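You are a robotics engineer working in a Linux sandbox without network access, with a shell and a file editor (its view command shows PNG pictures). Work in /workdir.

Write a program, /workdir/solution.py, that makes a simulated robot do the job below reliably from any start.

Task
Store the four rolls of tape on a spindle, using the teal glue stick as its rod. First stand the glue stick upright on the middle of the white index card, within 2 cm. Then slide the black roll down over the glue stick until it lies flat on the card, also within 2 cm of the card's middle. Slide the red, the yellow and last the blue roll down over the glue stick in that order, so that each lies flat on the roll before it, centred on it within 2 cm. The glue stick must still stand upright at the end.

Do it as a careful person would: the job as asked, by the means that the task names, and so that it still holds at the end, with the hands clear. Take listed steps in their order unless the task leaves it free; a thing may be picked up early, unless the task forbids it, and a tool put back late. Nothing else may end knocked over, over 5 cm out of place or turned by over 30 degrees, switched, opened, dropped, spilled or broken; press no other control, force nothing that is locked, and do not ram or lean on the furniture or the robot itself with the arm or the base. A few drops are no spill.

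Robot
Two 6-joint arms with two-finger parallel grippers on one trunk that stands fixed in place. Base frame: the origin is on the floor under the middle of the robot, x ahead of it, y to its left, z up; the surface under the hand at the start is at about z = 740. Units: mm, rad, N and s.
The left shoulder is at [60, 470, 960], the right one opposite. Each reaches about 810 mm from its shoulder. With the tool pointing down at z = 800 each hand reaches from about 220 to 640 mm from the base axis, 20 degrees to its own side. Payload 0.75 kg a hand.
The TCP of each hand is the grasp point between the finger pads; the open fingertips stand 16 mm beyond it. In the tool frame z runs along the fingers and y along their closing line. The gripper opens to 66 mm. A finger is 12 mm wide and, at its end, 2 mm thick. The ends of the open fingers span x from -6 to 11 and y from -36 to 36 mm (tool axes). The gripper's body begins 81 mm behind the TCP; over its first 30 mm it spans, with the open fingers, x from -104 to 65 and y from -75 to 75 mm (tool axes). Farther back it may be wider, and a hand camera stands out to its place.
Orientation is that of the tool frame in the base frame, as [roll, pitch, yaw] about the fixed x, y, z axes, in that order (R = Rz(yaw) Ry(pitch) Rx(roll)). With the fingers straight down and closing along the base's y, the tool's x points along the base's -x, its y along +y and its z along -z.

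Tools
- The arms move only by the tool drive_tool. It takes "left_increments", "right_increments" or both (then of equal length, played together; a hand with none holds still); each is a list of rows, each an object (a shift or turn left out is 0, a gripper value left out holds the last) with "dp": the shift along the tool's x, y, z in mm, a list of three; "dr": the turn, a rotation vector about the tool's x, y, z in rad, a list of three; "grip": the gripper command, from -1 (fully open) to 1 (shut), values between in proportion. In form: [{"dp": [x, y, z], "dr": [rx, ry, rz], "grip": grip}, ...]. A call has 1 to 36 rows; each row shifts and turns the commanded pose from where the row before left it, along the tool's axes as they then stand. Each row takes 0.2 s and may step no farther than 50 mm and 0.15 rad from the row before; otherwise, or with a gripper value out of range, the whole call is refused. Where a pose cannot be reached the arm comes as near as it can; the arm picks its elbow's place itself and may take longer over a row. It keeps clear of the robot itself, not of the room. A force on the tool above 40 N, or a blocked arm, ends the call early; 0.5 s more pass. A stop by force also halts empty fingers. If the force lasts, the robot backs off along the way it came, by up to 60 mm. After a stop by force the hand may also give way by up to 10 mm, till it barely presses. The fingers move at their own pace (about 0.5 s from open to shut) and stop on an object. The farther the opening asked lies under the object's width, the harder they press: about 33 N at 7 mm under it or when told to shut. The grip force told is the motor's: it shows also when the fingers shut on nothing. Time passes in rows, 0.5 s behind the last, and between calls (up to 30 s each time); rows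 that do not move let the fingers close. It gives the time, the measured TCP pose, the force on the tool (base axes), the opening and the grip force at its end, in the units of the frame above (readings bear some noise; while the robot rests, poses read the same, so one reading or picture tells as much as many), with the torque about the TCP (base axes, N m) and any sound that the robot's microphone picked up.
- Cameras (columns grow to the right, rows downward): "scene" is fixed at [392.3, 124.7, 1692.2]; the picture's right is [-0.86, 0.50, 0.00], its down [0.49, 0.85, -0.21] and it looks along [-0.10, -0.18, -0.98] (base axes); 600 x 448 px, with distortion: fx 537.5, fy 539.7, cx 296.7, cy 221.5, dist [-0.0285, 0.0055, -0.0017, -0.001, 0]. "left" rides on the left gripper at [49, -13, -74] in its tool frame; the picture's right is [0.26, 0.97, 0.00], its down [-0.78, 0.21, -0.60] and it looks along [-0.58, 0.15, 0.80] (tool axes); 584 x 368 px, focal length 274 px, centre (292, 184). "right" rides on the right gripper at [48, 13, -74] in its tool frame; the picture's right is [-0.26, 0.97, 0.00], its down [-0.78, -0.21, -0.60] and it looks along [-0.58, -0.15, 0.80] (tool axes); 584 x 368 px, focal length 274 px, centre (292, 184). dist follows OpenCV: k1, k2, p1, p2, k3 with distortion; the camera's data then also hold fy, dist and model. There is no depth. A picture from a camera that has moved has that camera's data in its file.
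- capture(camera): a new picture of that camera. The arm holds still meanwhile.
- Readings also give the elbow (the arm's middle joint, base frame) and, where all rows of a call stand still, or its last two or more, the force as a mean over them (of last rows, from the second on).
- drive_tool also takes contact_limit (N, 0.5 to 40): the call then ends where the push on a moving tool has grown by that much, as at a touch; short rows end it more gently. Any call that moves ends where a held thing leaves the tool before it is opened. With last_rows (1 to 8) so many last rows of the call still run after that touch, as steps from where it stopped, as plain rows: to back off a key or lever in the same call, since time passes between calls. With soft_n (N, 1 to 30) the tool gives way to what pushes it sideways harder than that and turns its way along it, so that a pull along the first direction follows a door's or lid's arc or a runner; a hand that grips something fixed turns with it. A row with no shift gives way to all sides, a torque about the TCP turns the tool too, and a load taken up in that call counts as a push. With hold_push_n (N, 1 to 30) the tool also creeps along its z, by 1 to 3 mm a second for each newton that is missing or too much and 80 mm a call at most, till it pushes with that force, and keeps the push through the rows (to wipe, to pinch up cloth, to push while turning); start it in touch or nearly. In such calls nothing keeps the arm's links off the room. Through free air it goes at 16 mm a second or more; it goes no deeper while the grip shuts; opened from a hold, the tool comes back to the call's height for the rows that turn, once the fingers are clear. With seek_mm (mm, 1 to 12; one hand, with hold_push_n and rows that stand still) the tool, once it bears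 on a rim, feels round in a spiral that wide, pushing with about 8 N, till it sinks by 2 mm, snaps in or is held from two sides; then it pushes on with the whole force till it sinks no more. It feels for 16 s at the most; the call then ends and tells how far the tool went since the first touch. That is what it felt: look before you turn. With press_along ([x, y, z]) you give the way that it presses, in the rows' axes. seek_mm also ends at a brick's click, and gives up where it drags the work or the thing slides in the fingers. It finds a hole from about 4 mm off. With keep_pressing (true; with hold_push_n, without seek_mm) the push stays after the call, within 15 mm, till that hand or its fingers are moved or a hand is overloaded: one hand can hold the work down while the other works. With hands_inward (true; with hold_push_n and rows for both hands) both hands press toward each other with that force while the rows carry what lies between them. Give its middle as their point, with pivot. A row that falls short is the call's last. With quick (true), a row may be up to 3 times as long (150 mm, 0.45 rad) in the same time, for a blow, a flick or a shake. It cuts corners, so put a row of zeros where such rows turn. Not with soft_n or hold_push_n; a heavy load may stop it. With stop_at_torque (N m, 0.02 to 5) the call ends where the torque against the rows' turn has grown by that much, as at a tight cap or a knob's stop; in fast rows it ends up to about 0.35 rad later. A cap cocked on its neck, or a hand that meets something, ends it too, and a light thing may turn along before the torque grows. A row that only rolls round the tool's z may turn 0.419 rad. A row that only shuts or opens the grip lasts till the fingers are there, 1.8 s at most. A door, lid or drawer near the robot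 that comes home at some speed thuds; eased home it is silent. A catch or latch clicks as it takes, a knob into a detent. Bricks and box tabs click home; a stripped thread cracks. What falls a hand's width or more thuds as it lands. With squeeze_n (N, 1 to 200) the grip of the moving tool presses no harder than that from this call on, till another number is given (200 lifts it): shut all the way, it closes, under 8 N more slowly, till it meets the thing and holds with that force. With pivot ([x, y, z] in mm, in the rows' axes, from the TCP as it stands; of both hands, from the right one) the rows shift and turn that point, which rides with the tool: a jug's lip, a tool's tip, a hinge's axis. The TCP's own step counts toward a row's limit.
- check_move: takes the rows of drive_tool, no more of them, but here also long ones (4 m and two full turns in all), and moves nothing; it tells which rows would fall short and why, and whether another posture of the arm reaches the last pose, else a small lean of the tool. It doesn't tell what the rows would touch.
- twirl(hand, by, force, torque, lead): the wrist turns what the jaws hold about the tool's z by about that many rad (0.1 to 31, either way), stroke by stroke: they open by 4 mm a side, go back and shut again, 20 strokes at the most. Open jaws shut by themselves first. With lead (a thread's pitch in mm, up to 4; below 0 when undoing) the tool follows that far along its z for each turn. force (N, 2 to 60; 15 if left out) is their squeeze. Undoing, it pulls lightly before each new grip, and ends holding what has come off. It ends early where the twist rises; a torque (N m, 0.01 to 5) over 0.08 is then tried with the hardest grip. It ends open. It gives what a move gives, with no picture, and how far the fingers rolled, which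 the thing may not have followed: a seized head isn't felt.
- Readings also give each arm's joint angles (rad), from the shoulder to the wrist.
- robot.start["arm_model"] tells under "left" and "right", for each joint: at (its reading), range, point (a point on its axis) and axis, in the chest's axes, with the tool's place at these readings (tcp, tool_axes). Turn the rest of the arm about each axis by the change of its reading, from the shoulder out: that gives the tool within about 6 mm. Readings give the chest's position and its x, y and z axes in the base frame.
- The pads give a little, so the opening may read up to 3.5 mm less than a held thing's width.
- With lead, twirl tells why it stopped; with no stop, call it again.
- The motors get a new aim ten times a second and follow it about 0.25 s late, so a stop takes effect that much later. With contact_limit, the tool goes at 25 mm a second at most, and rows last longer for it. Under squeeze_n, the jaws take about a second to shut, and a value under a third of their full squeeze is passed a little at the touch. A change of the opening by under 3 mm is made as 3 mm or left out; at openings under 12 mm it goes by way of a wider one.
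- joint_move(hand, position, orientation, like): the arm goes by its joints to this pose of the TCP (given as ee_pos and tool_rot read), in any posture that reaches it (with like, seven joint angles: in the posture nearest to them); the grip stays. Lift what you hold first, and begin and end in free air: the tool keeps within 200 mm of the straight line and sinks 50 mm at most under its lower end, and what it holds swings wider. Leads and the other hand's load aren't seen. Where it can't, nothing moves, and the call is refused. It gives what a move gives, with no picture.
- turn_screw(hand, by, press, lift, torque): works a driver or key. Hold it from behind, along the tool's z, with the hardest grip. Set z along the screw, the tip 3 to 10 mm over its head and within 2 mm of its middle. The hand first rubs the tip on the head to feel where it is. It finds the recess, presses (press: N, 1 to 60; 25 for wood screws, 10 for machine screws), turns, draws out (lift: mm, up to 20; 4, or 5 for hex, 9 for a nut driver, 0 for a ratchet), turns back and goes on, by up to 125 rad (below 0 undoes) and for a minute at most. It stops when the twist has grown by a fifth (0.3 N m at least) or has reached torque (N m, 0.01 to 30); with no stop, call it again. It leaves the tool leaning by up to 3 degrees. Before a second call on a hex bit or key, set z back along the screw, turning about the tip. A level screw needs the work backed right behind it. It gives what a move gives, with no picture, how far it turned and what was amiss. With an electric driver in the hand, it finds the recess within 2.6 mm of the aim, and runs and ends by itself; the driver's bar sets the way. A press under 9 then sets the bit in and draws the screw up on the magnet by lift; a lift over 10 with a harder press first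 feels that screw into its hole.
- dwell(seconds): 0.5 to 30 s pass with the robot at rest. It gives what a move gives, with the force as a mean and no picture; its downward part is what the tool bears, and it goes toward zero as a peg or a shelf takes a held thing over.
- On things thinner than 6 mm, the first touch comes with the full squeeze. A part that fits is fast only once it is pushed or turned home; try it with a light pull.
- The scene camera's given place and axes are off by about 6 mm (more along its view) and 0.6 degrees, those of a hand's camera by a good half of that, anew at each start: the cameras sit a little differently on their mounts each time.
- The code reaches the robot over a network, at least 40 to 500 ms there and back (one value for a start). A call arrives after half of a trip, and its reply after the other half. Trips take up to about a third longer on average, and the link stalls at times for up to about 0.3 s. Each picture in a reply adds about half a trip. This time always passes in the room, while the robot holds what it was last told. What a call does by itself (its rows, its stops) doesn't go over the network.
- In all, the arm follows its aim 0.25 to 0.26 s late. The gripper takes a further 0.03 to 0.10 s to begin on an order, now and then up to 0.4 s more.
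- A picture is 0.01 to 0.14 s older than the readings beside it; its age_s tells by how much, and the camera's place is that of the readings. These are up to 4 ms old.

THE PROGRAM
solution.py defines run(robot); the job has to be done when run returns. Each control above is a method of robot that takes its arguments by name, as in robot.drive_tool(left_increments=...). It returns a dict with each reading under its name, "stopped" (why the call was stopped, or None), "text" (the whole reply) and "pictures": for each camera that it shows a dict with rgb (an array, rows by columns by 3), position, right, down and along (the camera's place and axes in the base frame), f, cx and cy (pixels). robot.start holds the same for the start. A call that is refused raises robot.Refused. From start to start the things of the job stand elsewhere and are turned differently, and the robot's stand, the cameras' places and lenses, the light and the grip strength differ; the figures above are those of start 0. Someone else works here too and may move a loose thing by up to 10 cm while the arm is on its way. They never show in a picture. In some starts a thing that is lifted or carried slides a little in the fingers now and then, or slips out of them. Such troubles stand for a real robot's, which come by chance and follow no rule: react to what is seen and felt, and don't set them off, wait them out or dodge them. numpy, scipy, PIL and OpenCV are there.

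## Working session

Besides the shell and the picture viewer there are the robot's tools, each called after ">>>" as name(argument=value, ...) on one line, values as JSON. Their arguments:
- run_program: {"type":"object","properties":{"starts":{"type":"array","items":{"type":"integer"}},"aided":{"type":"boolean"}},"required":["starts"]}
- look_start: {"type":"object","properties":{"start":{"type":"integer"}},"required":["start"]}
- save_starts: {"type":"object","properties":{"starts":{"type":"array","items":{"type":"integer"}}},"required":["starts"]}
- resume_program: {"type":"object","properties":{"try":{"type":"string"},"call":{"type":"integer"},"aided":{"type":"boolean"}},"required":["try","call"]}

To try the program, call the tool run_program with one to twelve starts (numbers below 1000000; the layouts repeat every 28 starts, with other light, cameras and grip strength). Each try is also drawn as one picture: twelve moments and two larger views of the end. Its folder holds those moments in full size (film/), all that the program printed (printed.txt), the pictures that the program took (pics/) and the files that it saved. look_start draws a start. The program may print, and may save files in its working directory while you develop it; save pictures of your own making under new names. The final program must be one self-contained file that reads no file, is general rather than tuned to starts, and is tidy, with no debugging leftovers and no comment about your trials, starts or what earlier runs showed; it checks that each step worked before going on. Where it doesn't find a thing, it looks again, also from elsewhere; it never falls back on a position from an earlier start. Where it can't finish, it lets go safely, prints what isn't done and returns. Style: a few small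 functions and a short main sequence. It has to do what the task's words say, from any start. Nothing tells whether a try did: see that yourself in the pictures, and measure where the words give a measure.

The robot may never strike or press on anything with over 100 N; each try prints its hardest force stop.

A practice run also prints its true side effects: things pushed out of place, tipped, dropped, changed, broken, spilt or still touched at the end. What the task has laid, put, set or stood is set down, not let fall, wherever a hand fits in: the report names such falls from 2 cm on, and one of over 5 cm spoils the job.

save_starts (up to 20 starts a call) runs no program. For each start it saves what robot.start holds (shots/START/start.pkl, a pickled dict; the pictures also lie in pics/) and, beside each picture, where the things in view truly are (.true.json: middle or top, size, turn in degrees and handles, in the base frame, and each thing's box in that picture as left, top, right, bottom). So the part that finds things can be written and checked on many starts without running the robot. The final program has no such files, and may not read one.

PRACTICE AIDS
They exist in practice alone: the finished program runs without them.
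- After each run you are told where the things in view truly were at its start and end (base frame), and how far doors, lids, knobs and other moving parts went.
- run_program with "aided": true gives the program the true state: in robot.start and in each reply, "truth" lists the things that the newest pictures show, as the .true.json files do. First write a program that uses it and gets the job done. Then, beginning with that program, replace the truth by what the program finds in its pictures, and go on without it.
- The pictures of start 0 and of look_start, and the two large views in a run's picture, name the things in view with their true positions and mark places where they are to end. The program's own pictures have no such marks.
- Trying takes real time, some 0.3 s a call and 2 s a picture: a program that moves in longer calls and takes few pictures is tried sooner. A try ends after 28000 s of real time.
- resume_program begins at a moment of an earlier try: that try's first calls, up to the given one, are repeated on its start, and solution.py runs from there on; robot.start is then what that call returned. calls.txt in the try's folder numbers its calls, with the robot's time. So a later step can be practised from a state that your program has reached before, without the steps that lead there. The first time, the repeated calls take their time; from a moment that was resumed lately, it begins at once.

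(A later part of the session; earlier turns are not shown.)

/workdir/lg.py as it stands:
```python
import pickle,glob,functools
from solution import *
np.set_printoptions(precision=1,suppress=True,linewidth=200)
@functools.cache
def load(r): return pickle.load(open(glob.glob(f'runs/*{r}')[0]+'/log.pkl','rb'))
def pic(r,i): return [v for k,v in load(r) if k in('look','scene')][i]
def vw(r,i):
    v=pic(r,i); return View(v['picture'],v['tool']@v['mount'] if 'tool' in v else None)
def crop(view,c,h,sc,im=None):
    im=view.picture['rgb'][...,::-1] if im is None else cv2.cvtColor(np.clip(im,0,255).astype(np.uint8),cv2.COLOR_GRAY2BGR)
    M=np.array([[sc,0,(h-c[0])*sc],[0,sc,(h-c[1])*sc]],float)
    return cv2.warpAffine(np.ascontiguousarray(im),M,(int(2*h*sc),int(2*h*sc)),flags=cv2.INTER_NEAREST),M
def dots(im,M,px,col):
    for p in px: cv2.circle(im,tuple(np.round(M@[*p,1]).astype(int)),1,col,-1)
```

>>> run_program(starts=[56,57,58,59,60,61,62,64,65,66,67,68])

```text
start 56: the program ran to its end; ended at 626 s after 241 calls; force stops 0; side effects: none; picture: runs/018_start56/film.png
truly, at the start (base frame, mm): glue stick middle [470.0, 100.0, 781.0], turned -90.0 degrees; index card middle [310.0, 22.0, 740.0], turned -158.0 degrees; insulating tape roll middle [460.0, -107.0, 749.0], turned 8.0 degrees; insulating tape roll middle [487.0, -255.0, 749.0], turned 9.0 degrees; insulating tape roll middle [296.0, -168.0, 749.0], turned -162.0 degrees; insulating tape roll middle [412.0, 187.0, 749.0], turned -116.0 degrees; glue stick cap middle [470.0, 100.0, 820.0], turned -90.0 degrees; large gear wheel middle [595.0, 159.0, 825.0], turned -90.0 degrees; large gear wheel middle [591.0, 205.0, 825.0], turned -90.0 degrees; large gear wheel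 middle [623.0, 184.0, 825.0], turned -90.0 degrees; five-hole strut middle [596.0, 275.0, 826.0], turned 10.0 degrees; kitchen scale tare button middle [578.0, -121.0, 759.0], slid to -0.0 (shut 0.0, open 2.0); five-hole strut middle [595.0, 291.0, 826.0], turned 7.0 degrees; five-hole strut middle [594.0, 307.0, 826.0], turned 4.0 degrees; plastic bag middle [584.0, 426.0, 886.0]; kitchen scale middle [660.0, -60.0, 749.0], turned -86.0 degrees
truly, at the end (base frame, mm): index card middle [310.0, 22.0, 740.0], turned -158.0 degrees; insulating tape roll middle [311.0, 24.0, 750.0], turned 23.0 degrees; insulating tape roll middle [310.0, 22.0, 769.0], turned 39.0 degrees; insulating tape roll middle [310.0, 22.0, 788.0], turned -146.0 degrees; insulating tape roll middle [309.0, 22.0, 807.0], turned -116.0 degrees; plastic bag middle [584.0, 426.0, 886.0]; five-hole strut middle [594.0, 307.0, 826.0], turned 4.0 degrees; dust cloth middle [593.0, -476.0, 741.0], its own corners [[497.0, -382.0, 741.0], [496.0, -569.0, 742.0], [682.0, -563.0, 744.0], [684.0, -376.0, 743.0]], 95% lying open; five-hole strut middle [595.0, 291.0, 826.0], turned 7.0 degrees; five-hole strut middle [596.0, 275.0, 826.0], turned 10.0 degrees; sorting tray middle [677.0, 322.0, 840.0], turned -86.0 degrees; large gear wheel middle [591.0, 205.0, 825.0], turned -90.0 degrees; parts tub middle [677.0, 322.0, 805.0], turned -86.0 degrees
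truly, parts that move: kitchen scale tare button slides from 0 (shut) to 2 (open) mm: -0 at the start, -0 to -0 on the way, -0 at the end; computer power button slides from 0 (shut) to 2 (open) mm: -0 at the start, -0 to -0 on the way, -0 at the end

start 57: the program ran to its end; ended at 584 s after 254 calls; force stops 0; side effects: none; picture: runs/018_start57/film.png
truly, at the start (base frame, mm): glue stick middle [420.0, 50.0, 781.0], turned -90.0 degrees; index card middle [293.0, -60.0, 740.0], turned 160.0 degrees; insulating tape roll middle [438.0, -159.0, 749.0], turned 136.0 degrees; insulating tape roll middle [415.0, -336.0, 749.0], turned -20.0 degrees; insulating tape roll middle [296.0, -282.0, 749.0], turned 110.0 degrees; insulating tape roll middle [368.0, 213.0, 749.0], turned 125.0 degrees; glue stick cap middle [420.0, 50.0, 820.0], turned -90.0 degrees; large gear wheel middle [545.0, 109.0, 825.0], turned -90.0 degrees; large gear wheel middle [541.0, 155.0, 825.0], turned -90.0 degrees; large gear wheel middle [573.0, 134.0, 825.0], turned -90.0 degrees; five-hole strut middle [544.0, 257.0, 826.0], turned 4.0 degrees; kitchen scale tare button middle [528.0, -171.0, 759.0], slid to -0.0 (shut 0.0, open 2.0); square axle middle [668.0, 173.0, 829.0], turned 138.0 degrees; bent strut middle [681.0, 162.0, 834.0], turned -44.0 degrees; four-hole strut middle [676.0, 163.0, 826.0], turned 40.0 degrees; kitchen scale middle [610.0, -110.0, 749.0], turned -86.0 degrees
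truly, at the end (base frame, mm): index card middle [293.0, -60.0, 740.0], turned 160.0 degrees; insulating tape roll middle [294.0, -59.0, 750.0], turned 180.0 degrees; insulating tape roll middle [294.0, -59.0, 769.0], turned 25.0 degrees; insulating tape roll middle [294.0, -60.0, 788.0], turned 125.0 degrees; insulating tape roll middle [293.0, -60.0, 807.0], turned 139.0 degrees; plastic bag middle [534.0, 376.0, 886.0]; large gear wheel middle [522.0, 415.0, 825.0], turned -90.0 degrees; dust cloth middle [543.0, -526.0, 741.0], its own corners [[447.0, -432.0, 741.0], [445.0, -619.0, 742.0], [632.0, -613.0, 744.0], [634.0, -426.0, 743.0]], 95% lying open; five-hole strut middle [544.0, 257.0, 826.0], turned 4.0 degrees; five-hole strut middle [545.0, 241.0, 826.0], turned 7.0 degrees; five-hole strut middle [546.0, 225.0, 826.0], turned 10.0 degrees; sorting tray middle [627.0, 272.0, 840.0], turned -86.0 degrees; parts tub middle [627.0, 272.0, 805.0], turned -86.0 degrees; bent strut middle [642.0, 239.0, 836.0], turned 91.0 degrees; large gear wheel middle [541.0, 155.0, 825.0], turned -90.0 degrees; three-hole strut middle [645.0, 233.0, 834.0], turned -154.0 degrees
truly, parts that move: kitchen scale tare button slides from 0 (shut) to 2 (open) mm: -0 at the start, -0 to -0 on the way, -0 at the end; computer power button slides from 0 (shut) to 2 (open) mm: -0 at the start, -0 to -0 on the way, -0 at the end
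setback: the black roll is no longer where it was

start 58: the program ran to its end; ended at 1231 s after 401 calls; force stops 0; side effects: tape red was dropped, not set down; picture: runs/018_start58/film.png
truly, at the start (base frame, mm): glue stick middle [420.0, 50.0, 781.0], turned -90.0 degrees; index card middle [295.0, -71.0, 740.0], turned -36.0 degrees; insulating tape roll middle [415.0, -233.0, 749.0], turned -145.0 degrees; insulating tape roll middle [439.0, -352.0, 749.0], turned 6.0 degrees; insulating tape roll middle [301.0, -253.0, 749.0], turned 168.0 degrees; insulating tape roll middle [303.0, 170.0, 749.0], turned 123.0 degrees; glue stick cap middle [420.0, 50.0, 820.0], turned -90.0 degrees; kitchen scale tare button middle [528.0, -171.0, 759.0], slid to -0.0 (shut 0.0, open 2.0); large gear wheel middle [545.0, 109.0, 825.0], turned -90.0 degrees; large gear wheel middle [541.0, 155.0, 825.0], turned -90.0 degrees; large gear wheel middle [573.0, 134.0, 825.0], turned -90.0 degrees; dust cloth middle [543.0, -526.0, 741.0], its own corners [[447.0, -432.0, 741.0], [445.0, -619.0, 742.0], [632.0, -613.0, 744.0], [634.0, -426.0, 743.0]], 95% lying open; five-hole strut middle [546.0, 225.0, 826.0], turned 10.0 degrees; kitchen scale middle [610.0, -110.0, 749.0], turned -86.0 degrees; five-hole strut middle [545.0, 241.0, 826.0], turned 7.0 degrees; five-hole strut middle [544.0, 257.0, 826.0], turned 4.0 degrees
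truly, at the end (base frame, mm): glue stick middle [295.0, -69.0, 781.0], turned -137.0 degrees; index card middle [295.0, -71.0, 740.0], turned -36.0 degrees; insulating tape roll middle [294.0, -69.0, 750.0], turned -144.0 degrees; insulating tape roll middle [234.0, -50.0, 772.0], turned 78.0 degrees; insulating tape roll middle [301.0, -253.0, 749.0], turned 168.0 degrees; insulating tape roll middle [303.0, 170.0, 749.0], turned 123.0 degrees; plastic bag middle [534.0, 376.0, 886.0]; dust cloth middle [543.0, -526.0, 741.0], its own corners [[447.0, -432.0, 741.0], [445.0, -619.0, 742.0], [632.0, -613.0, 744.0], [634.0, -426.0, 743.0]], 95% lying open; five-hole strut middle [544.0, 257.0, 826.0], turned 4.0 degrees; five-hole strut middle [545.0, 241.0, 826.0], turned 7.0 degrees; five-hole strut middle [546.0, 225.0, 826.0], turned 10.0 degrees; sorting tray middle [627.0, 272.0, 840.0], turned -86.0 degrees; paper box middle [574.0, 706.0, 763.0], turned -145.0 degrees; parts tub middle [627.0, 272.0, 805.0], turned -86.0 degrees; bent strut middle [642.0, 239.0, 836.0], turned 91.0 degrees; large gear wheel middle [541.0, 155.0, 825.0], turned -90.0 degrees
truly, parts that move: kitchen scale tare button slides from 0 (shut) to 2 (open) mm: -0 at the start, -0 to -0 on the way, -0 at the end; computer power button slides from 0 (shut) to 2 (open) mm: -0 at the start, -0 to -0 on the way, -0 at the end
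setback: the right arm was stopped on its way
setback: the right arm was stopped on its way
setback: the red roll is not to be seen
setback: the red roll is not to be seen
setback: the red roll is not to be seen
setback: the red roll is out of reach
setback: the red roll is out of reach
Stopped, as the red roll is out of reach. Not done: slide the red roll on; slide the yellow roll on; slide the blue roll on

start 59: the program ran to its end; ended at 604 s after 265 calls; force stops 0; side effects: none; picture: runs/018_start59/film.png
truly, at the start (base frame, mm): glue stick middle [370.0, 50.0, 781.0], turned -90.0 degrees; index card middle [254.0, -98.0, 740.0], turned -77.0 degrees; insulating tape roll middle [355.0, -141.0, 749.0], turned 134.0 degrees; insulating tape roll middle [338.0, -281.0, 749.0], turned 163.0 degrees; insulating tape roll middle [242.0, -222.0, 749.0], turned 156.0 degrees; insulating tape roll middle [302.0, 209.0, 749.0], turned 15.0 degrees; glue stick cap middle [370.0, 50.0, 820.0], turned -90.0 degrees; kitchen scale tare button middle [478.0, -171.0, 759.0], slid to -0.0 (shut 0.0, open 2.0); kitchen scale middle [560.0, -110.0, 749.0], turned -86.0 degrees; large gear wheel middle [495.0, 109.0, 825.0], turned -90.0 degrees; large gear wheel middle [491.0, 155.0, 825.0], turned -90.0 degrees; dust cloth middle [493.0, -526.0, 741.0], its own corners [[397.0, -432.0, 741.0], [395.0, -619.0, 742.0], [582.0, -613.0, 744.0], [584.0, -426.0, 743.0]], 95% lying open; large gear wheel middle [523.0, 134.0, 825.0], turned -90.0 degrees; rubber stamp middle [690.0, -410.0, 779.0], turned -80.0 degrees; five-hole strut middle [496.0, 225.0, 826.0], turned 10.0 degrees; jar lid middle [810.0, -240.0, 829.0], turned -100.0 degrees
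truly, at the end (base frame, mm): index card middle [254.0, -98.0, 740.0], turned -77.0 degrees; insulating tape roll middle [254.0, -97.0, 750.0], turned 164.0 degrees; insulating tape roll middle [255.0, -98.0, 769.0], turned -167.0 degrees; insulating tape roll middle [256.0, -96.0, 788.0], turned -173.0 degrees; insulating tape roll middle [255.0, -99.0, 807.0], turned -30.0 degrees; plastic bag middle [484.0, 376.0, 886.0]; large gear wheel middle [472.0, 415.0, 825.0], turned -90.0 degrees; computer power button middle [599.0, -550.0, 970.0], slid to -0.0 (shut 0.0, open 2.0); dust cloth middle [493.0, -526.0, 741.0], its own corners [[397.0, -432.0, 741.0], [395.0, -619.0, 742.0], [582.0, -613.0, 744.0], [584.0, -426.0, 743.0]], 95% lying open; small model wheel middle [575.0, 397.0, 831.0], turned -90.0 degrees; five-hole strut middle [494.0, 257.0, 826.0], turned 4.0 degrees; five-hole strut middle [495.0, 241.0, 826.0], turned 7.0 degrees; five-hole strut middle [496.0, 225.0, 826.0], turned 10.0 degrees; sorting tray middle [577.0, 272.0, 840.0], turned -86.0 degrees; three-hole strut middle [638.0, 421.0, 826.0], turned -8.0 degrees; parts tub middle [577.0, 272.0, 805.0], turned -86.0 degrees
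truly, parts that move: kitchen scale tare button slides from 0 (shut) to 2 (open) mm: -0 at the start, -0 to -0 on the way, -0 at the end; computer power button slides from 0 (shut) to 2 (open) mm: -0 at the start, -0 to -0 on the way, -0 at the end
setback: the glue stick sits badly in the fingers

start 60: the program ran to its end; ended at 597 s after 245 calls; force stops 0; side effects: none; picture: runs/018_start60/film.png
truly, at the start (base frame, mm): glue stick middle [470.0, 100.0, 781.0], turned -90.0 degrees; index card middle [338.0, 53.0, 740.0], turned -65.0 degrees; insulating tape roll middle [483.0, -84.0, 749.0], turned 65.0 degrees; insulating tape roll middle [551.0, -309.0, 749.0], turned 116.0 degrees; insulating tape roll middle [404.0, -176.0, 749.0], turned -76.0 degrees; insulating tape roll middle [450.0, 173.0, 749.0], turned 158.0 degrees; glue stick cap middle [470.0, 100.0, 820.0], turned -90.0 degrees; large gear wheel middle [595.0, 159.0, 825.0], turned -90.0 degrees; large gear wheel middle [591.0, 205.0, 825.0], turned -90.0 degrees; five-hole strut middle [596.0, 275.0, 826.0], turned 10.0 degrees; large gear wheel middle [623.0, 184.0, 825.0], turned -90.0 degrees; five-hole strut middle [595.0, 291.0, 826.0], turned 7.0 degrees; kitchen scale tare button middle [578.0, -121.0, 759.0], slid to -0.0 (shut 0.0, open 2.0); five-hole strut middle [594.0, 307.0, 826.0], turned 4.0 degrees; plastic bag middle [584.0, 426.0, 886.0]; sorting tray middle [677.0, 322.0, 840.0], turned -86.0 degrees
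truly, at the end (base frame, mm): index card middle [338.0, 53.0, 740.0], turned -65.0 degrees; insulating tape roll middle [340.0, 54.0, 750.0], turned 80.0 degrees; insulating tape roll middle [340.0, 54.0, 769.0], turned 162.0 degrees; insulating tape roll middle [340.0, 54.0, 788.0], turned -61.0 degrees; insulating tape roll middle [340.0, 50.0, 807.0], turned -82.0 degrees; plastic bag middle [584.0, 426.0, 886.0]; dust cloth middle [593.0, -476.0, 741.0], its own corners [[497.0, -382.0, 741.0], [495.0, -569.0, 742.0], [682.0, -563.0, 744.0], [684.0, -376.0, 743.0]], 95% lying open; sorting tray middle [677.0, 322.0, 840.0], turned -86.0 degrees; large gear wheel middle [591.0, 205.0, 825.0], turned -90.0 degrees; parts tub middle [677.0, 322.0, 805.0], turned -86.0 degrees
truly, parts that move: kitchen scale tare button slides from 0 (shut) to 2 (open) mm: -0 at the start, -0 to -0 on the way, -0 at the end; computer power button slides from 0 (shut) to 2 (open) mm: -0 at the start, -0 to -0 on the way, -0 at the end

start 61: the program ran to its end; ended at 585 s after 257 calls; force stops 0; side effects: none; picture: runs/018_start61/film.png
truly, at the start (base frame, mm): glue stick middle [470.0, 150.0, 781.0], turned -90.0 degrees; index card middle [302.0, 17.0, 740.0], turned 15.0 degrees; insulating tape roll middle [484.0, -8.0, 749.0], turned -158.0 degrees; insulating tape roll middle [495.0, -158.0, 749.0], turned 85.0 degrees; insulating tape roll middle [382.0, -100.0, 749.0], turned 27.0 degrees; insulating tape roll middle [401.0, 250.0, 749.0], turned -1.0 degrees; glue stick cap middle [470.0, 150.0, 820.0], turned -90.0 degrees; large gear wheel middle [623.0, 234.0, 825.0], turned -90.0 degrees; five-hole strut middle [596.0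, 325.0, 826.0], turned 10.0 degrees; five-hole strut middle [595.0, 341.0, 826.0], turned 7.0 degrees; five-hole strut middle [594.0, 357.0, 826.0], turned 4.0 degrees; kitchen scale tare button middle [578.0, -71.0, 759.0], slid to -0.0 (shut 0.0, open 2.0); plastic bag middle [584.0, 476.0, 886.0]; bent strut middle [692.0, 339.0, 836.0], turned 91.0 degrees; sorting tray middle [677.0, 372.0, 840.0], turned -86.0 degrees; kitchen scale middle [660.0, -10.0, 749.0], turned -86.0 degrees
truly, at the end (base frame, mm): glue stick middle [302.0, 17.0, 781.0], turned -137.0 degrees; index card middle [302.0, 17.0, 740.0], turned 15.0 degrees; insulating tape roll middle [302.0, 18.0, 750.0], turned -139.0 degrees; insulating tape roll middle [304.0, 17.0, 769.0], turned 55.0 degrees; insulating tape roll middle [301.0, 16.0, 788.0], turned 45.0 degrees; insulating tape roll middle [303.0, 17.0, 807.0], turned -5.0 degrees; dust cloth middle [593.0, -426.0, 741.0], its own corners [[497.0, -332.0, 741.0], [495.0, -519.0, 742.0], [682.0, -513.0, 744.0], [684.0, -326.0, 743.0]], 95% lying open; parts tub middle [677.0, 372.0, 805.0], turned -86.0 degrees
truly, parts that move: kitchen scale tare button slides from 0 (shut) to 2 (open) mm: -0 at the start, -0 to -0 on the way, -0 at the end; computer power button slides from 0 (shut) to 2 (open) mm: -0 at the start, -0 to -0 on the way, -0 at the end
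setback: the red roll is no longer where it was

start 62: the program ran to its end; ended at 535 s after 245 calls; force stops 0; side effects: none; picture: runs/018_start62/film.png
truly, at the start (base frame, mm): glue stick middle [420.0, 150.0, 781.0], turned -90.0 degrees; index card middle [322.0, 97.0, 740.0], turned 20.0 degrees; insulating tape roll middle [363.0, -50.0, 749.0], turned -24.0 degrees; insulating tape roll middle [533.0, -205.0, 749.0], turned 153.0 degrees; insulating tape roll middle [239.0, -149.0, 749.0], turned 38.0 degrees; insulating tape roll middle [347.0, 212.0, 749.0], turned -156.0 degrees; glue stick cap middle [420.0, 150.0, 820.0], turned -90.0 degrees; large gear wheel middle [541.0, 255.0, 825.0], turned -90.0 degrees; large gear wheel middle [545.0, 209.0, 825.0], turned -90.0 degrees; five-hole strut middle [546.0, 325.0, 826.0], turned 10.0 degrees; large gear wheel middle [573.0, 234.0, 825.0], turned -90.0 degrees; five-hole strut middle [545.0, 341.0, 826.0], turned 7.0 degrees; five-hole strut middle [544.0, 357.0, 826.0], turned 4.0 degrees; plastic bag middle [534.0, 476.0, 886.0]; joining pin middle [653.0, 303.0, 832.0], turned 106.0 degrees; sorting tray middle [627.0, 372.0, 840.0], turned -86.0 degrees
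truly, at the end (base frame, mm): index card middle [322.0, 97.0, 740.0], turned 20.0 degrees; insulating tape roll middle [323.0, 98.0, 750.0], turned -27.0 degrees; insulating tape roll middle [321.0, 98.0, 769.0], turned -177.0 degrees; insulating tape roll middle [323.0, 99.0, 788.0], turned -22.0 degrees; insulating tape roll middle [322.0, 97.0, 807.0], turned -171.0 degrees; computer power button middle [649.0, -450.0, 970.0], slid to -0.0 (shut 0.0, open 2.0); five-hole strut middle [546.0, 325.0, 826.0], turned 10.0 degrees; dust cloth middle [543.0, -426.0, 741.0], its own corners [[447.0, -332.0, 741.0], [445.0, -519.0, 742.0], [632.0, -513.0, 744.0], [634.0, -326.0, 743.0]], 95% lying open; sorting tray middle [627.0, 372.0, 840.0], turned -86.0 degrees; large gear wheel middle [541.0, 255.0, 825.0], turned -90.0 degrees; parts tub middle [627.0, 372.0, 805.0], turned -86.0 degrees; bent strut middle [642.0, 339.0, 836.0], turned 91.0 degrees; three-hole strut middle [645.0, 333.0, 834.0], turned -154.0 degrees; large gear wheel middle [573.0, 234.0, 825.0], turned -90.0 degrees; large gear wheel middle [545.0, 209.0, 825.0], turned -90.0 degrees; joining pin middle [653.0, 303.0, 832.0], turned 106.0 degrees
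truly, parts that move: kitchen scale tare button slides from 0 (shut) to 2 (open) mm: -0 at the start, -0 to -0 on the way, -0 at the end; computer power button slides from 0 (shut) to 2 (open) mm: -0 at the start, -0 to -0 on the way, -0 at the end

start 64: the program ran to its end; ended at 532 s after 237 calls; force stops 0; side effects: none; picture: runs/018_start64/film.png
truly, at the start (base frame, mm): glue stick middle [420.0, 100.0, 781.0], turned -90.0 degrees; index card middle [310.0, 50.0, 740.0], turned 0.0 degrees; insulating tape roll middle [422.0, -113.0, 749.0], turned -49.0 degrees; insulating tape roll middle [508.0, -303.0, 749.0], turned -36.0 degrees; insulating tape roll middle [251.0, -227.0, 749.0], turned -37.0 degrees; insulating tape roll middle [391.0, 169.0, 749.0], turned -36.0 degrees; glue stick cap middle [420.0, 100.0, 820.0], turned -90.0 degrees; large gear wheel middle [545.0, 159.0, 825.0], turned -90.0 degrees; large gear wheel middle [541.0, 205.0, 825.0], turned -90.0 degrees; large gear wheel middle [573.0, 184.0, 825.0], turned -90.0 degrees; kitchen scale tare button middle [528.0, -121.0, 759.0], slid to -0.0 (shut 0.0, open 2.0); five-hole strut middle [546.0, 275.0, 826.0], turned 10.0 degrees; five-hole strut middle [545.0, 291.0, 826.0], turned 7.0 degrees; five-hole strut middle [544.0, 307.0, 826.0], turned 4.0 degrees; bent strut middle [681.0, 212.0, 834.0], turned -44.0 degrees; kitchen scale middle [610.0, -60.0, 749.0], turned -86.0 degrees
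truly, at the end (base frame, mm): glue stick middle [310.0, 49.0, 781.0], turned -135.0 degrees; index card middle [310.0, 50.0, 740.0], turned 0.0 degrees; insulating tape roll middle [310.0, 51.0, 750.0], turned -38.0 degrees; insulating tape roll middle [310.0, 50.0, 769.0], turned 9.0 degrees; insulating tape roll middle [310.0, 49.0, 788.0], turned -37.0 degrees; insulating tape roll middle [311.0, 48.0, 807.0], turned 76.0 degrees; computer power button middle [649.0, -500.0, 970.0], slid to -0.0 (shut 0.0, open 2.0); dust cloth middle [543.0, -476.0, 741.0], its own corners [[447.0, -382.0, 741.0], [446.0, -569.0, 742.0], [632.0, -563.0, 744.0], [634.0, -376.0, 743.0]], 95% lying open; sorting tray middle [627.0, 322.0, 840.0], turned -86.0 degrees; parts tub middle [627.0, 322.0, 805.0], turned -86.0 degrees; large gear wheel middle [541.0, 205.0, 825.0], turned -90.0 degrees; large gear wheel middle [573.0, 184.0, 825.0], turned -90.0 degrees; large gear wheel middle [545.0, 159.0, 825.0], turned -90.0 degrees
truly, parts that move: kitchen scale tare button slides from 0 (shut) to 2 (open) mm: -0 at the start, -0 to -0 on the way, -0 at the end; computer power button slides from 0 (shut) to 2 (open) mm: -0 at the start, -0 to -0 on the way, -0 at the end

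start 65: the program ran to its end; ended at 544 s after 256 calls; force stops 0; side effects: none; picture: runs/018_start65/film.png
truly, at the start (base frame, mm): glue stick middle [420.0, 100.0, 781.0], turned -90.0 degrees; index card middle [399.0, -32.0, 740.0], turned 12.0 degrees; insulating tape roll middle [399.0, -133.0, 749.0], turned 78.0 degrees; insulating tape roll middle [484.0, -268.0, 749.0], turned 52.0 degrees; insulating tape roll middle [311.0, -164.0, 749.0], turned -81.0 degrees; insulating tape roll middle [257.0, 42.0, 749.0], turned -24.0 degrees; glue stick cap middle [420.0, 100.0, 820.0], turned -90.0 degrees; large gear wheel middle [545.0, 159.0, 825.0], turned -90.0 degrees; large gear wheel middle [541.0, 205.0, 825.0], turned -90.0 degrees; large gear wheel middle [573.0, 184.0, 825.0], turned -90.0 degrees; kitchen scale tare button middle [528.0, -121.0, 759.0], slid to -0.0 (shut 0.0, open 2.0); dust cloth middle [543.0, -476.0, 741.0], its own corners [[447.0, -382.0, 741.0], [445.0, -569.0, 742.0], [632.0, -563.0, 744.0], [634.0, -376.0, 743.0]], 95% lying open; kitchen scale middle [610.0, -60.0, 749.0], turned -86.0 degrees; three-hole strut middle [645.0, 283.0, 834.0], turned -154.0 degrees; bent strut middle [642.0, 289.0, 836.0], turned 91.0 degrees; sorting tray middle [627.0, 322.0, 840.0], turned -86.0 degrees
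truly, at the end (base frame, mm): glue stick middle [400.0, -34.0, 781.0], turned -135.0 degrees; index card middle [399.0, -32.0, 740.0], turned 12.0 degrees; insulating tape roll middle [399.0, -32.0, 750.0], turned 78.0 degrees; insulating tape roll middle [399.0, -35.0, 769.0], turned 67.0 degrees; insulating tape roll middle [400.0, -33.0, 788.0], turned -81.0 degrees; insulating tape roll middle [401.0, -33.0, 807.0], turned 19.0 degrees; plastic bag middle [534.0, 426.0, 886.0]; large gear wheel middle [522.0, 465.0, 825.0], turned -90.0 degrees; computer power button middle [649.0, -500.0, 970.0], slid to -0.0 (shut 0.0, open 2.0); five-hole strut middle [544.0, 307.0, 826.0], turned 4.0 degrees; dust cloth middle [543.0, -476.0, 741.0], its own corners [[447.0, -382.0, 741.0], [445.0, -569.0, 742.0], [632.0, -563.0, 744.0], [634.0, -376.0, 743.0]], 95% lying open; five-hole strut middle [545.0, 291.0, 826.0], turned 7.0 degrees; small model wheel middle [625.0, 447.0, 831.0], turned -90.0 degrees; five-hole strut middle [546.0, 275.0, 826.0], turned 10.0 degrees; sorting tray middle [627.0, 322.0, 840.0], turned -86.0 degrees; parts tub middle [627.0, 322.0, 805.0], turned -86.0 degrees
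truly, parts that move: kitchen scale tare button slides from 0 (shut) to 2 (open) mm: -0 at the start, -0 to -0 on the way, -0 at the end; computer power button slides from 0 (shut) to 2 (open) mm: -0 at the start, -0 to -0 on the way, -0 at the end
setback: the blue roll is no longer where it was

start 66: the program ran to its end; ended at 582 s after 263 calls; force stops 0; side effects: none; picture: runs/018_start66/film.png
truly, at the start (base frame, mm): glue stick middle [420.0, 50.0, 781.0], turned -90.0 degrees; index card middle [406.0, -42.0, 740.0], turned -180.0 degrees; insulating tape roll middle [434.0, -142.0, 749.0], turned 98.0 degrees; insulating tape roll middle [337.0, -381.0, 749.0], turned -135.0 degrees; insulating tape roll middle [256.0, -177.0, 749.0], turned -30.0 degrees; insulating tape roll middle [290.0, 49.0, 749.0], turned 85.0 degrees; glue stick cap middle [420.0, 50.0, 820.0], turned -90.0 degrees; large gear wheel middle [545.0, 109.0, 825.0], turned -90.0 degrees; large gear wheel middle [541.0, 155.0, 825.0], turned -90.0 degrees; large gear wheel middle [573.0, 134.0, 825.0], turned -90.0 degrees; kitchen scale tare button middle [528.0, -171.0, 759.0], slid to -0.0 (shut 0.0, open 2.0); five-hole strut middle [546.0, 225.0, 826.0], turned 10.0 degrees; five-hole strut middle [545.0, 241.0, 826.0], turned 7.0 degrees; dust cloth middle [543.0, -526.0, 741.0], its own corners [[447.0, -432.0, 741.0], [445.0, -619.0, 742.0], [632.0, -613.0, 744.0], [634.0, -426.0, 743.0]], 95% lying open; five-hole strut middle [544.0, 257.0, 826.0], turned 4.0 degrees; four-hole strut middle [666.0, 105.0, 826.0], turned 2.0 degrees
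truly, at the end (base frame, mm): glue stick middle [407.0, -43.0, 781.0], turned -135.0 degrees; index card middle [406.0, -42.0, 740.0], turned -180.0 degrees; insulating tape roll middle [408.0, -42.0, 750.0], turned 128.0 degrees; insulating tape roll middle [409.0, -43.0, 769.0], turned -60.0 degrees; insulating tape roll middle [407.0, -44.0, 788.0], turned 0.0 degrees; insulating tape roll middle [408.0, -42.0, 807.0], turned 22.0 degrees; plastic bag middle [534.0, 376.0, 886.0]; large gear wheel middle [522.0, 415.0, 825.0], turned -90.0 degrees; dust cloth middle [543.0, -526.0, 741.0], its own corners [[447.0, -432.0, 741.0], [445.0, -619.0, 742.0], [632.0, -613.0, 744.0], [634.0, -426.0, 743.0]], 95% lying open; five-hole strut middle [544.0, 257.0, 826.0], turned 4.0 degrees; five-hole strut middle [545.0, 241.0, 826.0], turned 7.0 degrees; five-hole strut middle [546.0, 225.0, 826.0], turned 10.0 degrees; sorting tray middle [627.0, 272.0, 840.0], turned -86.0 degrees; parts tub middle [627.0, 272.0, 805.0], turned -86.0 degrees; bent strut middle [642.0, 239.0, 836.0], turned 91.0 degrees; large gear wheel middle [541.0, 155.0, 825.0], turned -90.0 degrees
truly, parts that move: kitchen scale tare button slides from 0 (shut) to 2 (open) mm: -0 at the start, -0 to -0 on the way, -0 at the end; computer power button slides from 0 (shut) to 2 (open) mm: -0 at the start, -0 to -0 on the way, -0 at the end
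setback: the blue roll is no longer where it was

start 67: the program ran to its end; ended at 523 s after 248 calls; force stops 0; side effects: none; picture: runs/018_start67/film.png
truly, at the start (base frame, mm): glue stick middle [420.0, 150.0, 781.0], turned -90.0 degrees; index card middle [266.0, 29.0, 740.0], turned 25.0 degrees; insulating tape roll middle [419.0, -70.0, 749.0], turned 162.0 degrees; insulating tape roll middle [379.0, -187.0, 749.0], turned 4.0 degrees; insulating tape roll middle [311.0, -99.0, 749.0], turned -124.0 degrees; insulating tape roll middle [235.0, 163.0, 749.0], turned 37.0 degrees; glue stick cap middle [420.0, 150.0, 820.0], turned -90.0 degrees; large gear wheel middle [545.0, 209.0, 825.0], turned -90.0 degrees; large gear wheel middle [541.0, 255.0, 825.0], turned -90.0 degrees; large gear wheel middle [573.0, 234.0, 825.0], turned -90.0 degrees; five-hole strut middle [546.0, 325.0, 826.0], turned 10.0 degrees; five-hole strut middle [545.0, 341.0, 826.0], turned 7.0 degrees; five-hole strut middle [544.0, 357.0, 826.0], turned 4.0 degrees; three-hole strut middle [645.0, 333.0, 834.0], turned -154.0 degrees; plastic bag middle [534.0, 476.0, 886.0]; bent strut middle [642.0, 339.0, 836.0], turned 91.0 degrees
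truly, at the end (base frame, mm): index card middle [266.0, 29.0, 740.0], turned 25.0 degrees; insulating tape roll middle [270.0, 28.0, 750.0], turned -168.0 degrees; insulating tape roll middle [270.0, 28.0, 769.0], turned 34.0 degrees; insulating tape roll middle [269.0, 28.0, 788.0], turned -98.0 degrees; insulating tape roll middle [269.0, 25.0, 807.0], turned 142.0 degrees; plastic bag middle [534.0, 476.0, 886.0]; five-hole strut middle [544.0, 357.0, 826.0], turned 4.0 degrees; five-hole strut middle [545.0, 341.0, 826.0], turned 7.0 degrees; computer power button middle [649.0, -450.0, 970.0], slid to -0.0 (shut 0.0, open 2.0); five-hole strut middle [546.0, 325.0, 826.0], turned 10.0 degrees; dust cloth middle [543.0, -426.0, 741.0], its own corners [[447.0, -332.0, 741.0], [445.0, -519.0, 742.0], [632.0, -513.0, 744.0], [634.0, -326.0, 743.0]], 95% lying open; sorting tray middle [627.0, 372.0, 840.0], turned -86.0 degrees; large gear wheel middle [541.0, 255.0, 825.0], turned -90.0 degrees; parts tub middle [627.0, 372.0, 805.0], turned -86.0 degrees; bent strut middle [642.0, 339.0, 836.0], turned 91.0 degrees; three-hole strut middle [645.0, 333.0, 834.0], turned -154.0 degrees
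truly, parts that move: kitchen scale tare button slides from 0 (shut) to 2 (open) mm: -0 at the start, -0 to -0 on the way, -0 at the end; computer power button slides from 0 (shut) to 2 (open) mm: -0 at the start, -0 to -0 on the way, -0 at the end

start 68: the program ran to its end; ended at 535 s after 241 calls; force stops 0; side effects: none; picture: runs/018_start68/film.png
truly, at the start (base frame, mm): glue stick middle [420.0, 150.0, 781.0], turned -90.0 degrees; index card middle [296.0, 0.0, 740.0], turned 84.0 degrees; insulating tape roll middle [442.0, 1.0, 749.0], turned 171.0 degrees; insulating tape roll middle [514.0, -265.0, 749.0], turned -105.0 degrees; insulating tape roll middle [351.0, -250.0, 749.0], turned -73.0 degrees; insulating tape roll middle [347.0, 156.0, 749.0], turned 99.0 degrees; glue stick cap middle [420.0, 150.0, 820.0], turned -90.0 degrees; large gear wheel middle [545.0, 209.0, 825.0], turned -90.0 degrees; large gear wheel middle [541.0, 255.0, 825.0], turned -90.0 degrees; large gear wheel middle [573.0, 234.0, 825.0], turned -90.0 degrees; five-hole strut middle [546.0, 325.0, 826.0], turned 10.0 degrees; kitchen scale tare button middle [528.0, -71.0, 759.0], slid to -0.0 (shut 0.0, open 2.0); square axle middle [679.0, 222.0, 831.0], turned 47.0 degrees; bent strut middle [678.0, 220.0, 826.0], turned 125.0 degrees; square axle middle [668.0, 273.0, 829.0], turned 138.0 degrees; bent strut middle [681.0, 262.0, 834.0], turned -44.0 degrees
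truly, at the end (base frame, mm): index card middle [296.0, 0.0, 740.0], turned 84.0 degrees; insulating tape roll middle [296.0, 1.0, 750.0], turned 156.0 degrees; insulating tape roll middle [298.0, 2.0, 769.0], turned -76.0 degrees; insulating tape roll middle [297.0, 2.0, 788.0], turned -58.0 degrees; insulating tape roll middle [297.0, 0.0, 807.0], turned 84.0 degrees; plastic bag middle [534.0, 476.0, 886.0]; five-hole strut middle [544.0, 357.0, 826.0], turned 4.0 degrees; five-hole strut middle [545.0, 341.0, 826.0], turned 7.0 degrees; computer power button middle [649.0, -450.0, 970.0], slid to -0.0 (shut 0.0, open 2.0); five-hole strut middle [546.0, 325.0, 826.0], turned 10.0 degrees; dust cloth middle [543.0, -426.0, 741.0], its own corners [[447.0, -332.0, 741.0], [445.0, -519.0, 742.0], [632.0, -513.0, 744.0], [634.0, -326.0, 743.0]], 95% lying open; sorting tray middle [627.0, 372.0, 840.0], turned -86.0 degrees; large gear wheel middle [541.0, 255.0, 825.0], turned -90.0 degrees; parts tub middle [627.0, 372.0, 805.0], turned -86.0 degrees; three-hole strut middle [645.0, 333.0, 834.0], turned -154.0 degrees; large gear wheel middle [545.0, 209.0, 825.0], turned -90.0 degrees
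truly, parts that move: kitchen scale tare button slides from 0 (shut) to 2 (open) mm: -0 at the start, -0 to -0 on the way, -0 at the end; computer power button slides from 0 (shut) to 2 (open) mm: -0 at the start, -0 to -0 on the way, -0 at the end
```

```bash
cd /workdir && python3 rep.py 018
```

```text
018_start56 cal 6/0.6 6/0.6 Fmax 4.7 pics 75 | glue l t11 c19 | black r t0 c56 e0.6 | red r t0 c100 e1.0 | yellow r t0 c74 e0.6 | blue l t0 c27 e0.3
018_start57 cal 6/0.7 6/1.0 Fmax 6.2 pics 78 | glue l t17 c23 | black r t0 c80 !!c81#27 z64 the black roll is no longer where it was | black r t0 c46 e1.4 | red r t0 c55 e0.5 | yellow r t0 c100 e0.4 | blue l t5 c23 e0.7
018_start58 cal 6/0.5 6/0.4 Fmax 7.8 pics 138 | glue l t17 c24 slide#21 z93 [-1 0 4 -1 1] | black r t0 c44 <91 w 8 (right hand): the held thing left the tool; the commande> !!c91#29 z56 the right arm was stopped on its way | black r t0 c44 e0.6 | red r t0 c81 slide#48 z161 [ 0 0 5 -2 0] <156 12 (right hand): the held thing left the tool; the commande> !!c156#48 z165 the right arm was stopped on its way !!c208#67 z271 the red roll is not to be seen !!c259#86 z269 the red roll is not to be seen !!c310#105 z268 the red roll is not to be seen !!c353#121 z228 the red roll is out of reach !!c397#137 z228 the red roll is out of reach
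018_start59 cal 6/0.6 6/0.5 Fmax 5.6 pics 83 | glue r t17 c24 slide#21 z96 [-1 -1 2 -1 0] !!c68#22 z65 the glue stick sits badly in the fingers | glue l t11 c19 | black r t0 c31 e0.5 | red r t0 c39 e1.1 | yellow r t0 c36 e1.4 | blue l t11 c24 e1.0
018_start60 cal 6/0.6 6/0.5 Fmax 4.4 pics 75 | glue l t11 c18 | black r t11 c51 e1.1 | red r t11 c83 e1.1 | yellow r t11 c100 e1.0 | blue l t-11 c22 e1.5
018_start61 cal 6/0.7 6/0.8 Fmax 6.4 pics 78 | glue l t11 c19 slide#21 z94 [-1 0 5 -1 1] | black r t17 c44 e0.6 | red r t0 c53 !!c126#40 z63 the red roll is no longer where it was | red r t0 c22 e0.0 | yellow r t0 c51 slide#61 z123 [ 0 0 8 -1 0] e0.6 | blue l t0 c30 e0.3 slide#75 z89 [-2 0 -1 5 1] slide#76 z82 [ 2 0 1 -5 -1]
018_start62 cal 4/0.5 6/0.7 Fmax 3.5 pics 75 | glue l t11 c19 slide#19 z95 [ 0 0 -5 2 -1] slide#20 z59 [ 0 1 4 -2 0] | black l t11 c62 | black r t17 c40 e1.2 | red r t17 c100 e0.6 | yellow r t25 c100 e0.6 | blue l t0 c25 e0.7
018_start64 cal 6/0.7 6/0.7 Fmax 4.5 pics 75 | glue l t11 c17 slide#21 z89 [-1 1 6 -2 1] | black r t5 c95 e0.5 | red r t5 c100 e0.8 | yellow r t5 c100 e1.0 | blue l t-5 c24 e0.1
018_start65 cal 6/0.8 5/0.5 Fmax 5.1 pics 77 | glue l t17 c24 slide#21 z60 [ 1 1 -2 0 -1] | black r t0 c20 e1.5 | red r t0 c95 1sight e2.2 | yellow r t0 c34 e0.1 | blue r t0 c70 !!c204#64 z62 the blue roll is no longer where it was | blue r t0 c35 e0.4
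018_start66 cal 6/0.7 5/1.5 Fmax 6.0 pics 77 | glue l t17 c24 slide#20 z98 [ 0 -1 -2 1 1] | black r t0 c23 1sight e0.4 | red r t0 c100 1sight e1.1 | yellow r t0 c59 1sight e1.2 | blue r t5 c62 !!c200#64 z61 the blue roll is no longer where it was | blue r t0 c100 1sight e1.7
018_start67 cal 6/0.7 6/0.5 Fmax 3.3 pics 77 | glue l t11 c19 | black r t0 c53 e0.7 | red r t0 c37 e0.5 | yellow r t0 c47 | yellow r t0 c100 e1.1 | blue l t0 c51 e1.2
018_start68 cal 6/0.7 6/0.5 Fmax 4.9 pics 75 | glue l t11 c19 | black l t11 c53 e0.8 | red r t0 c68 e1.2 | yellow r t0 c100 e1.1 | blue l t0 c52 e0.8
```

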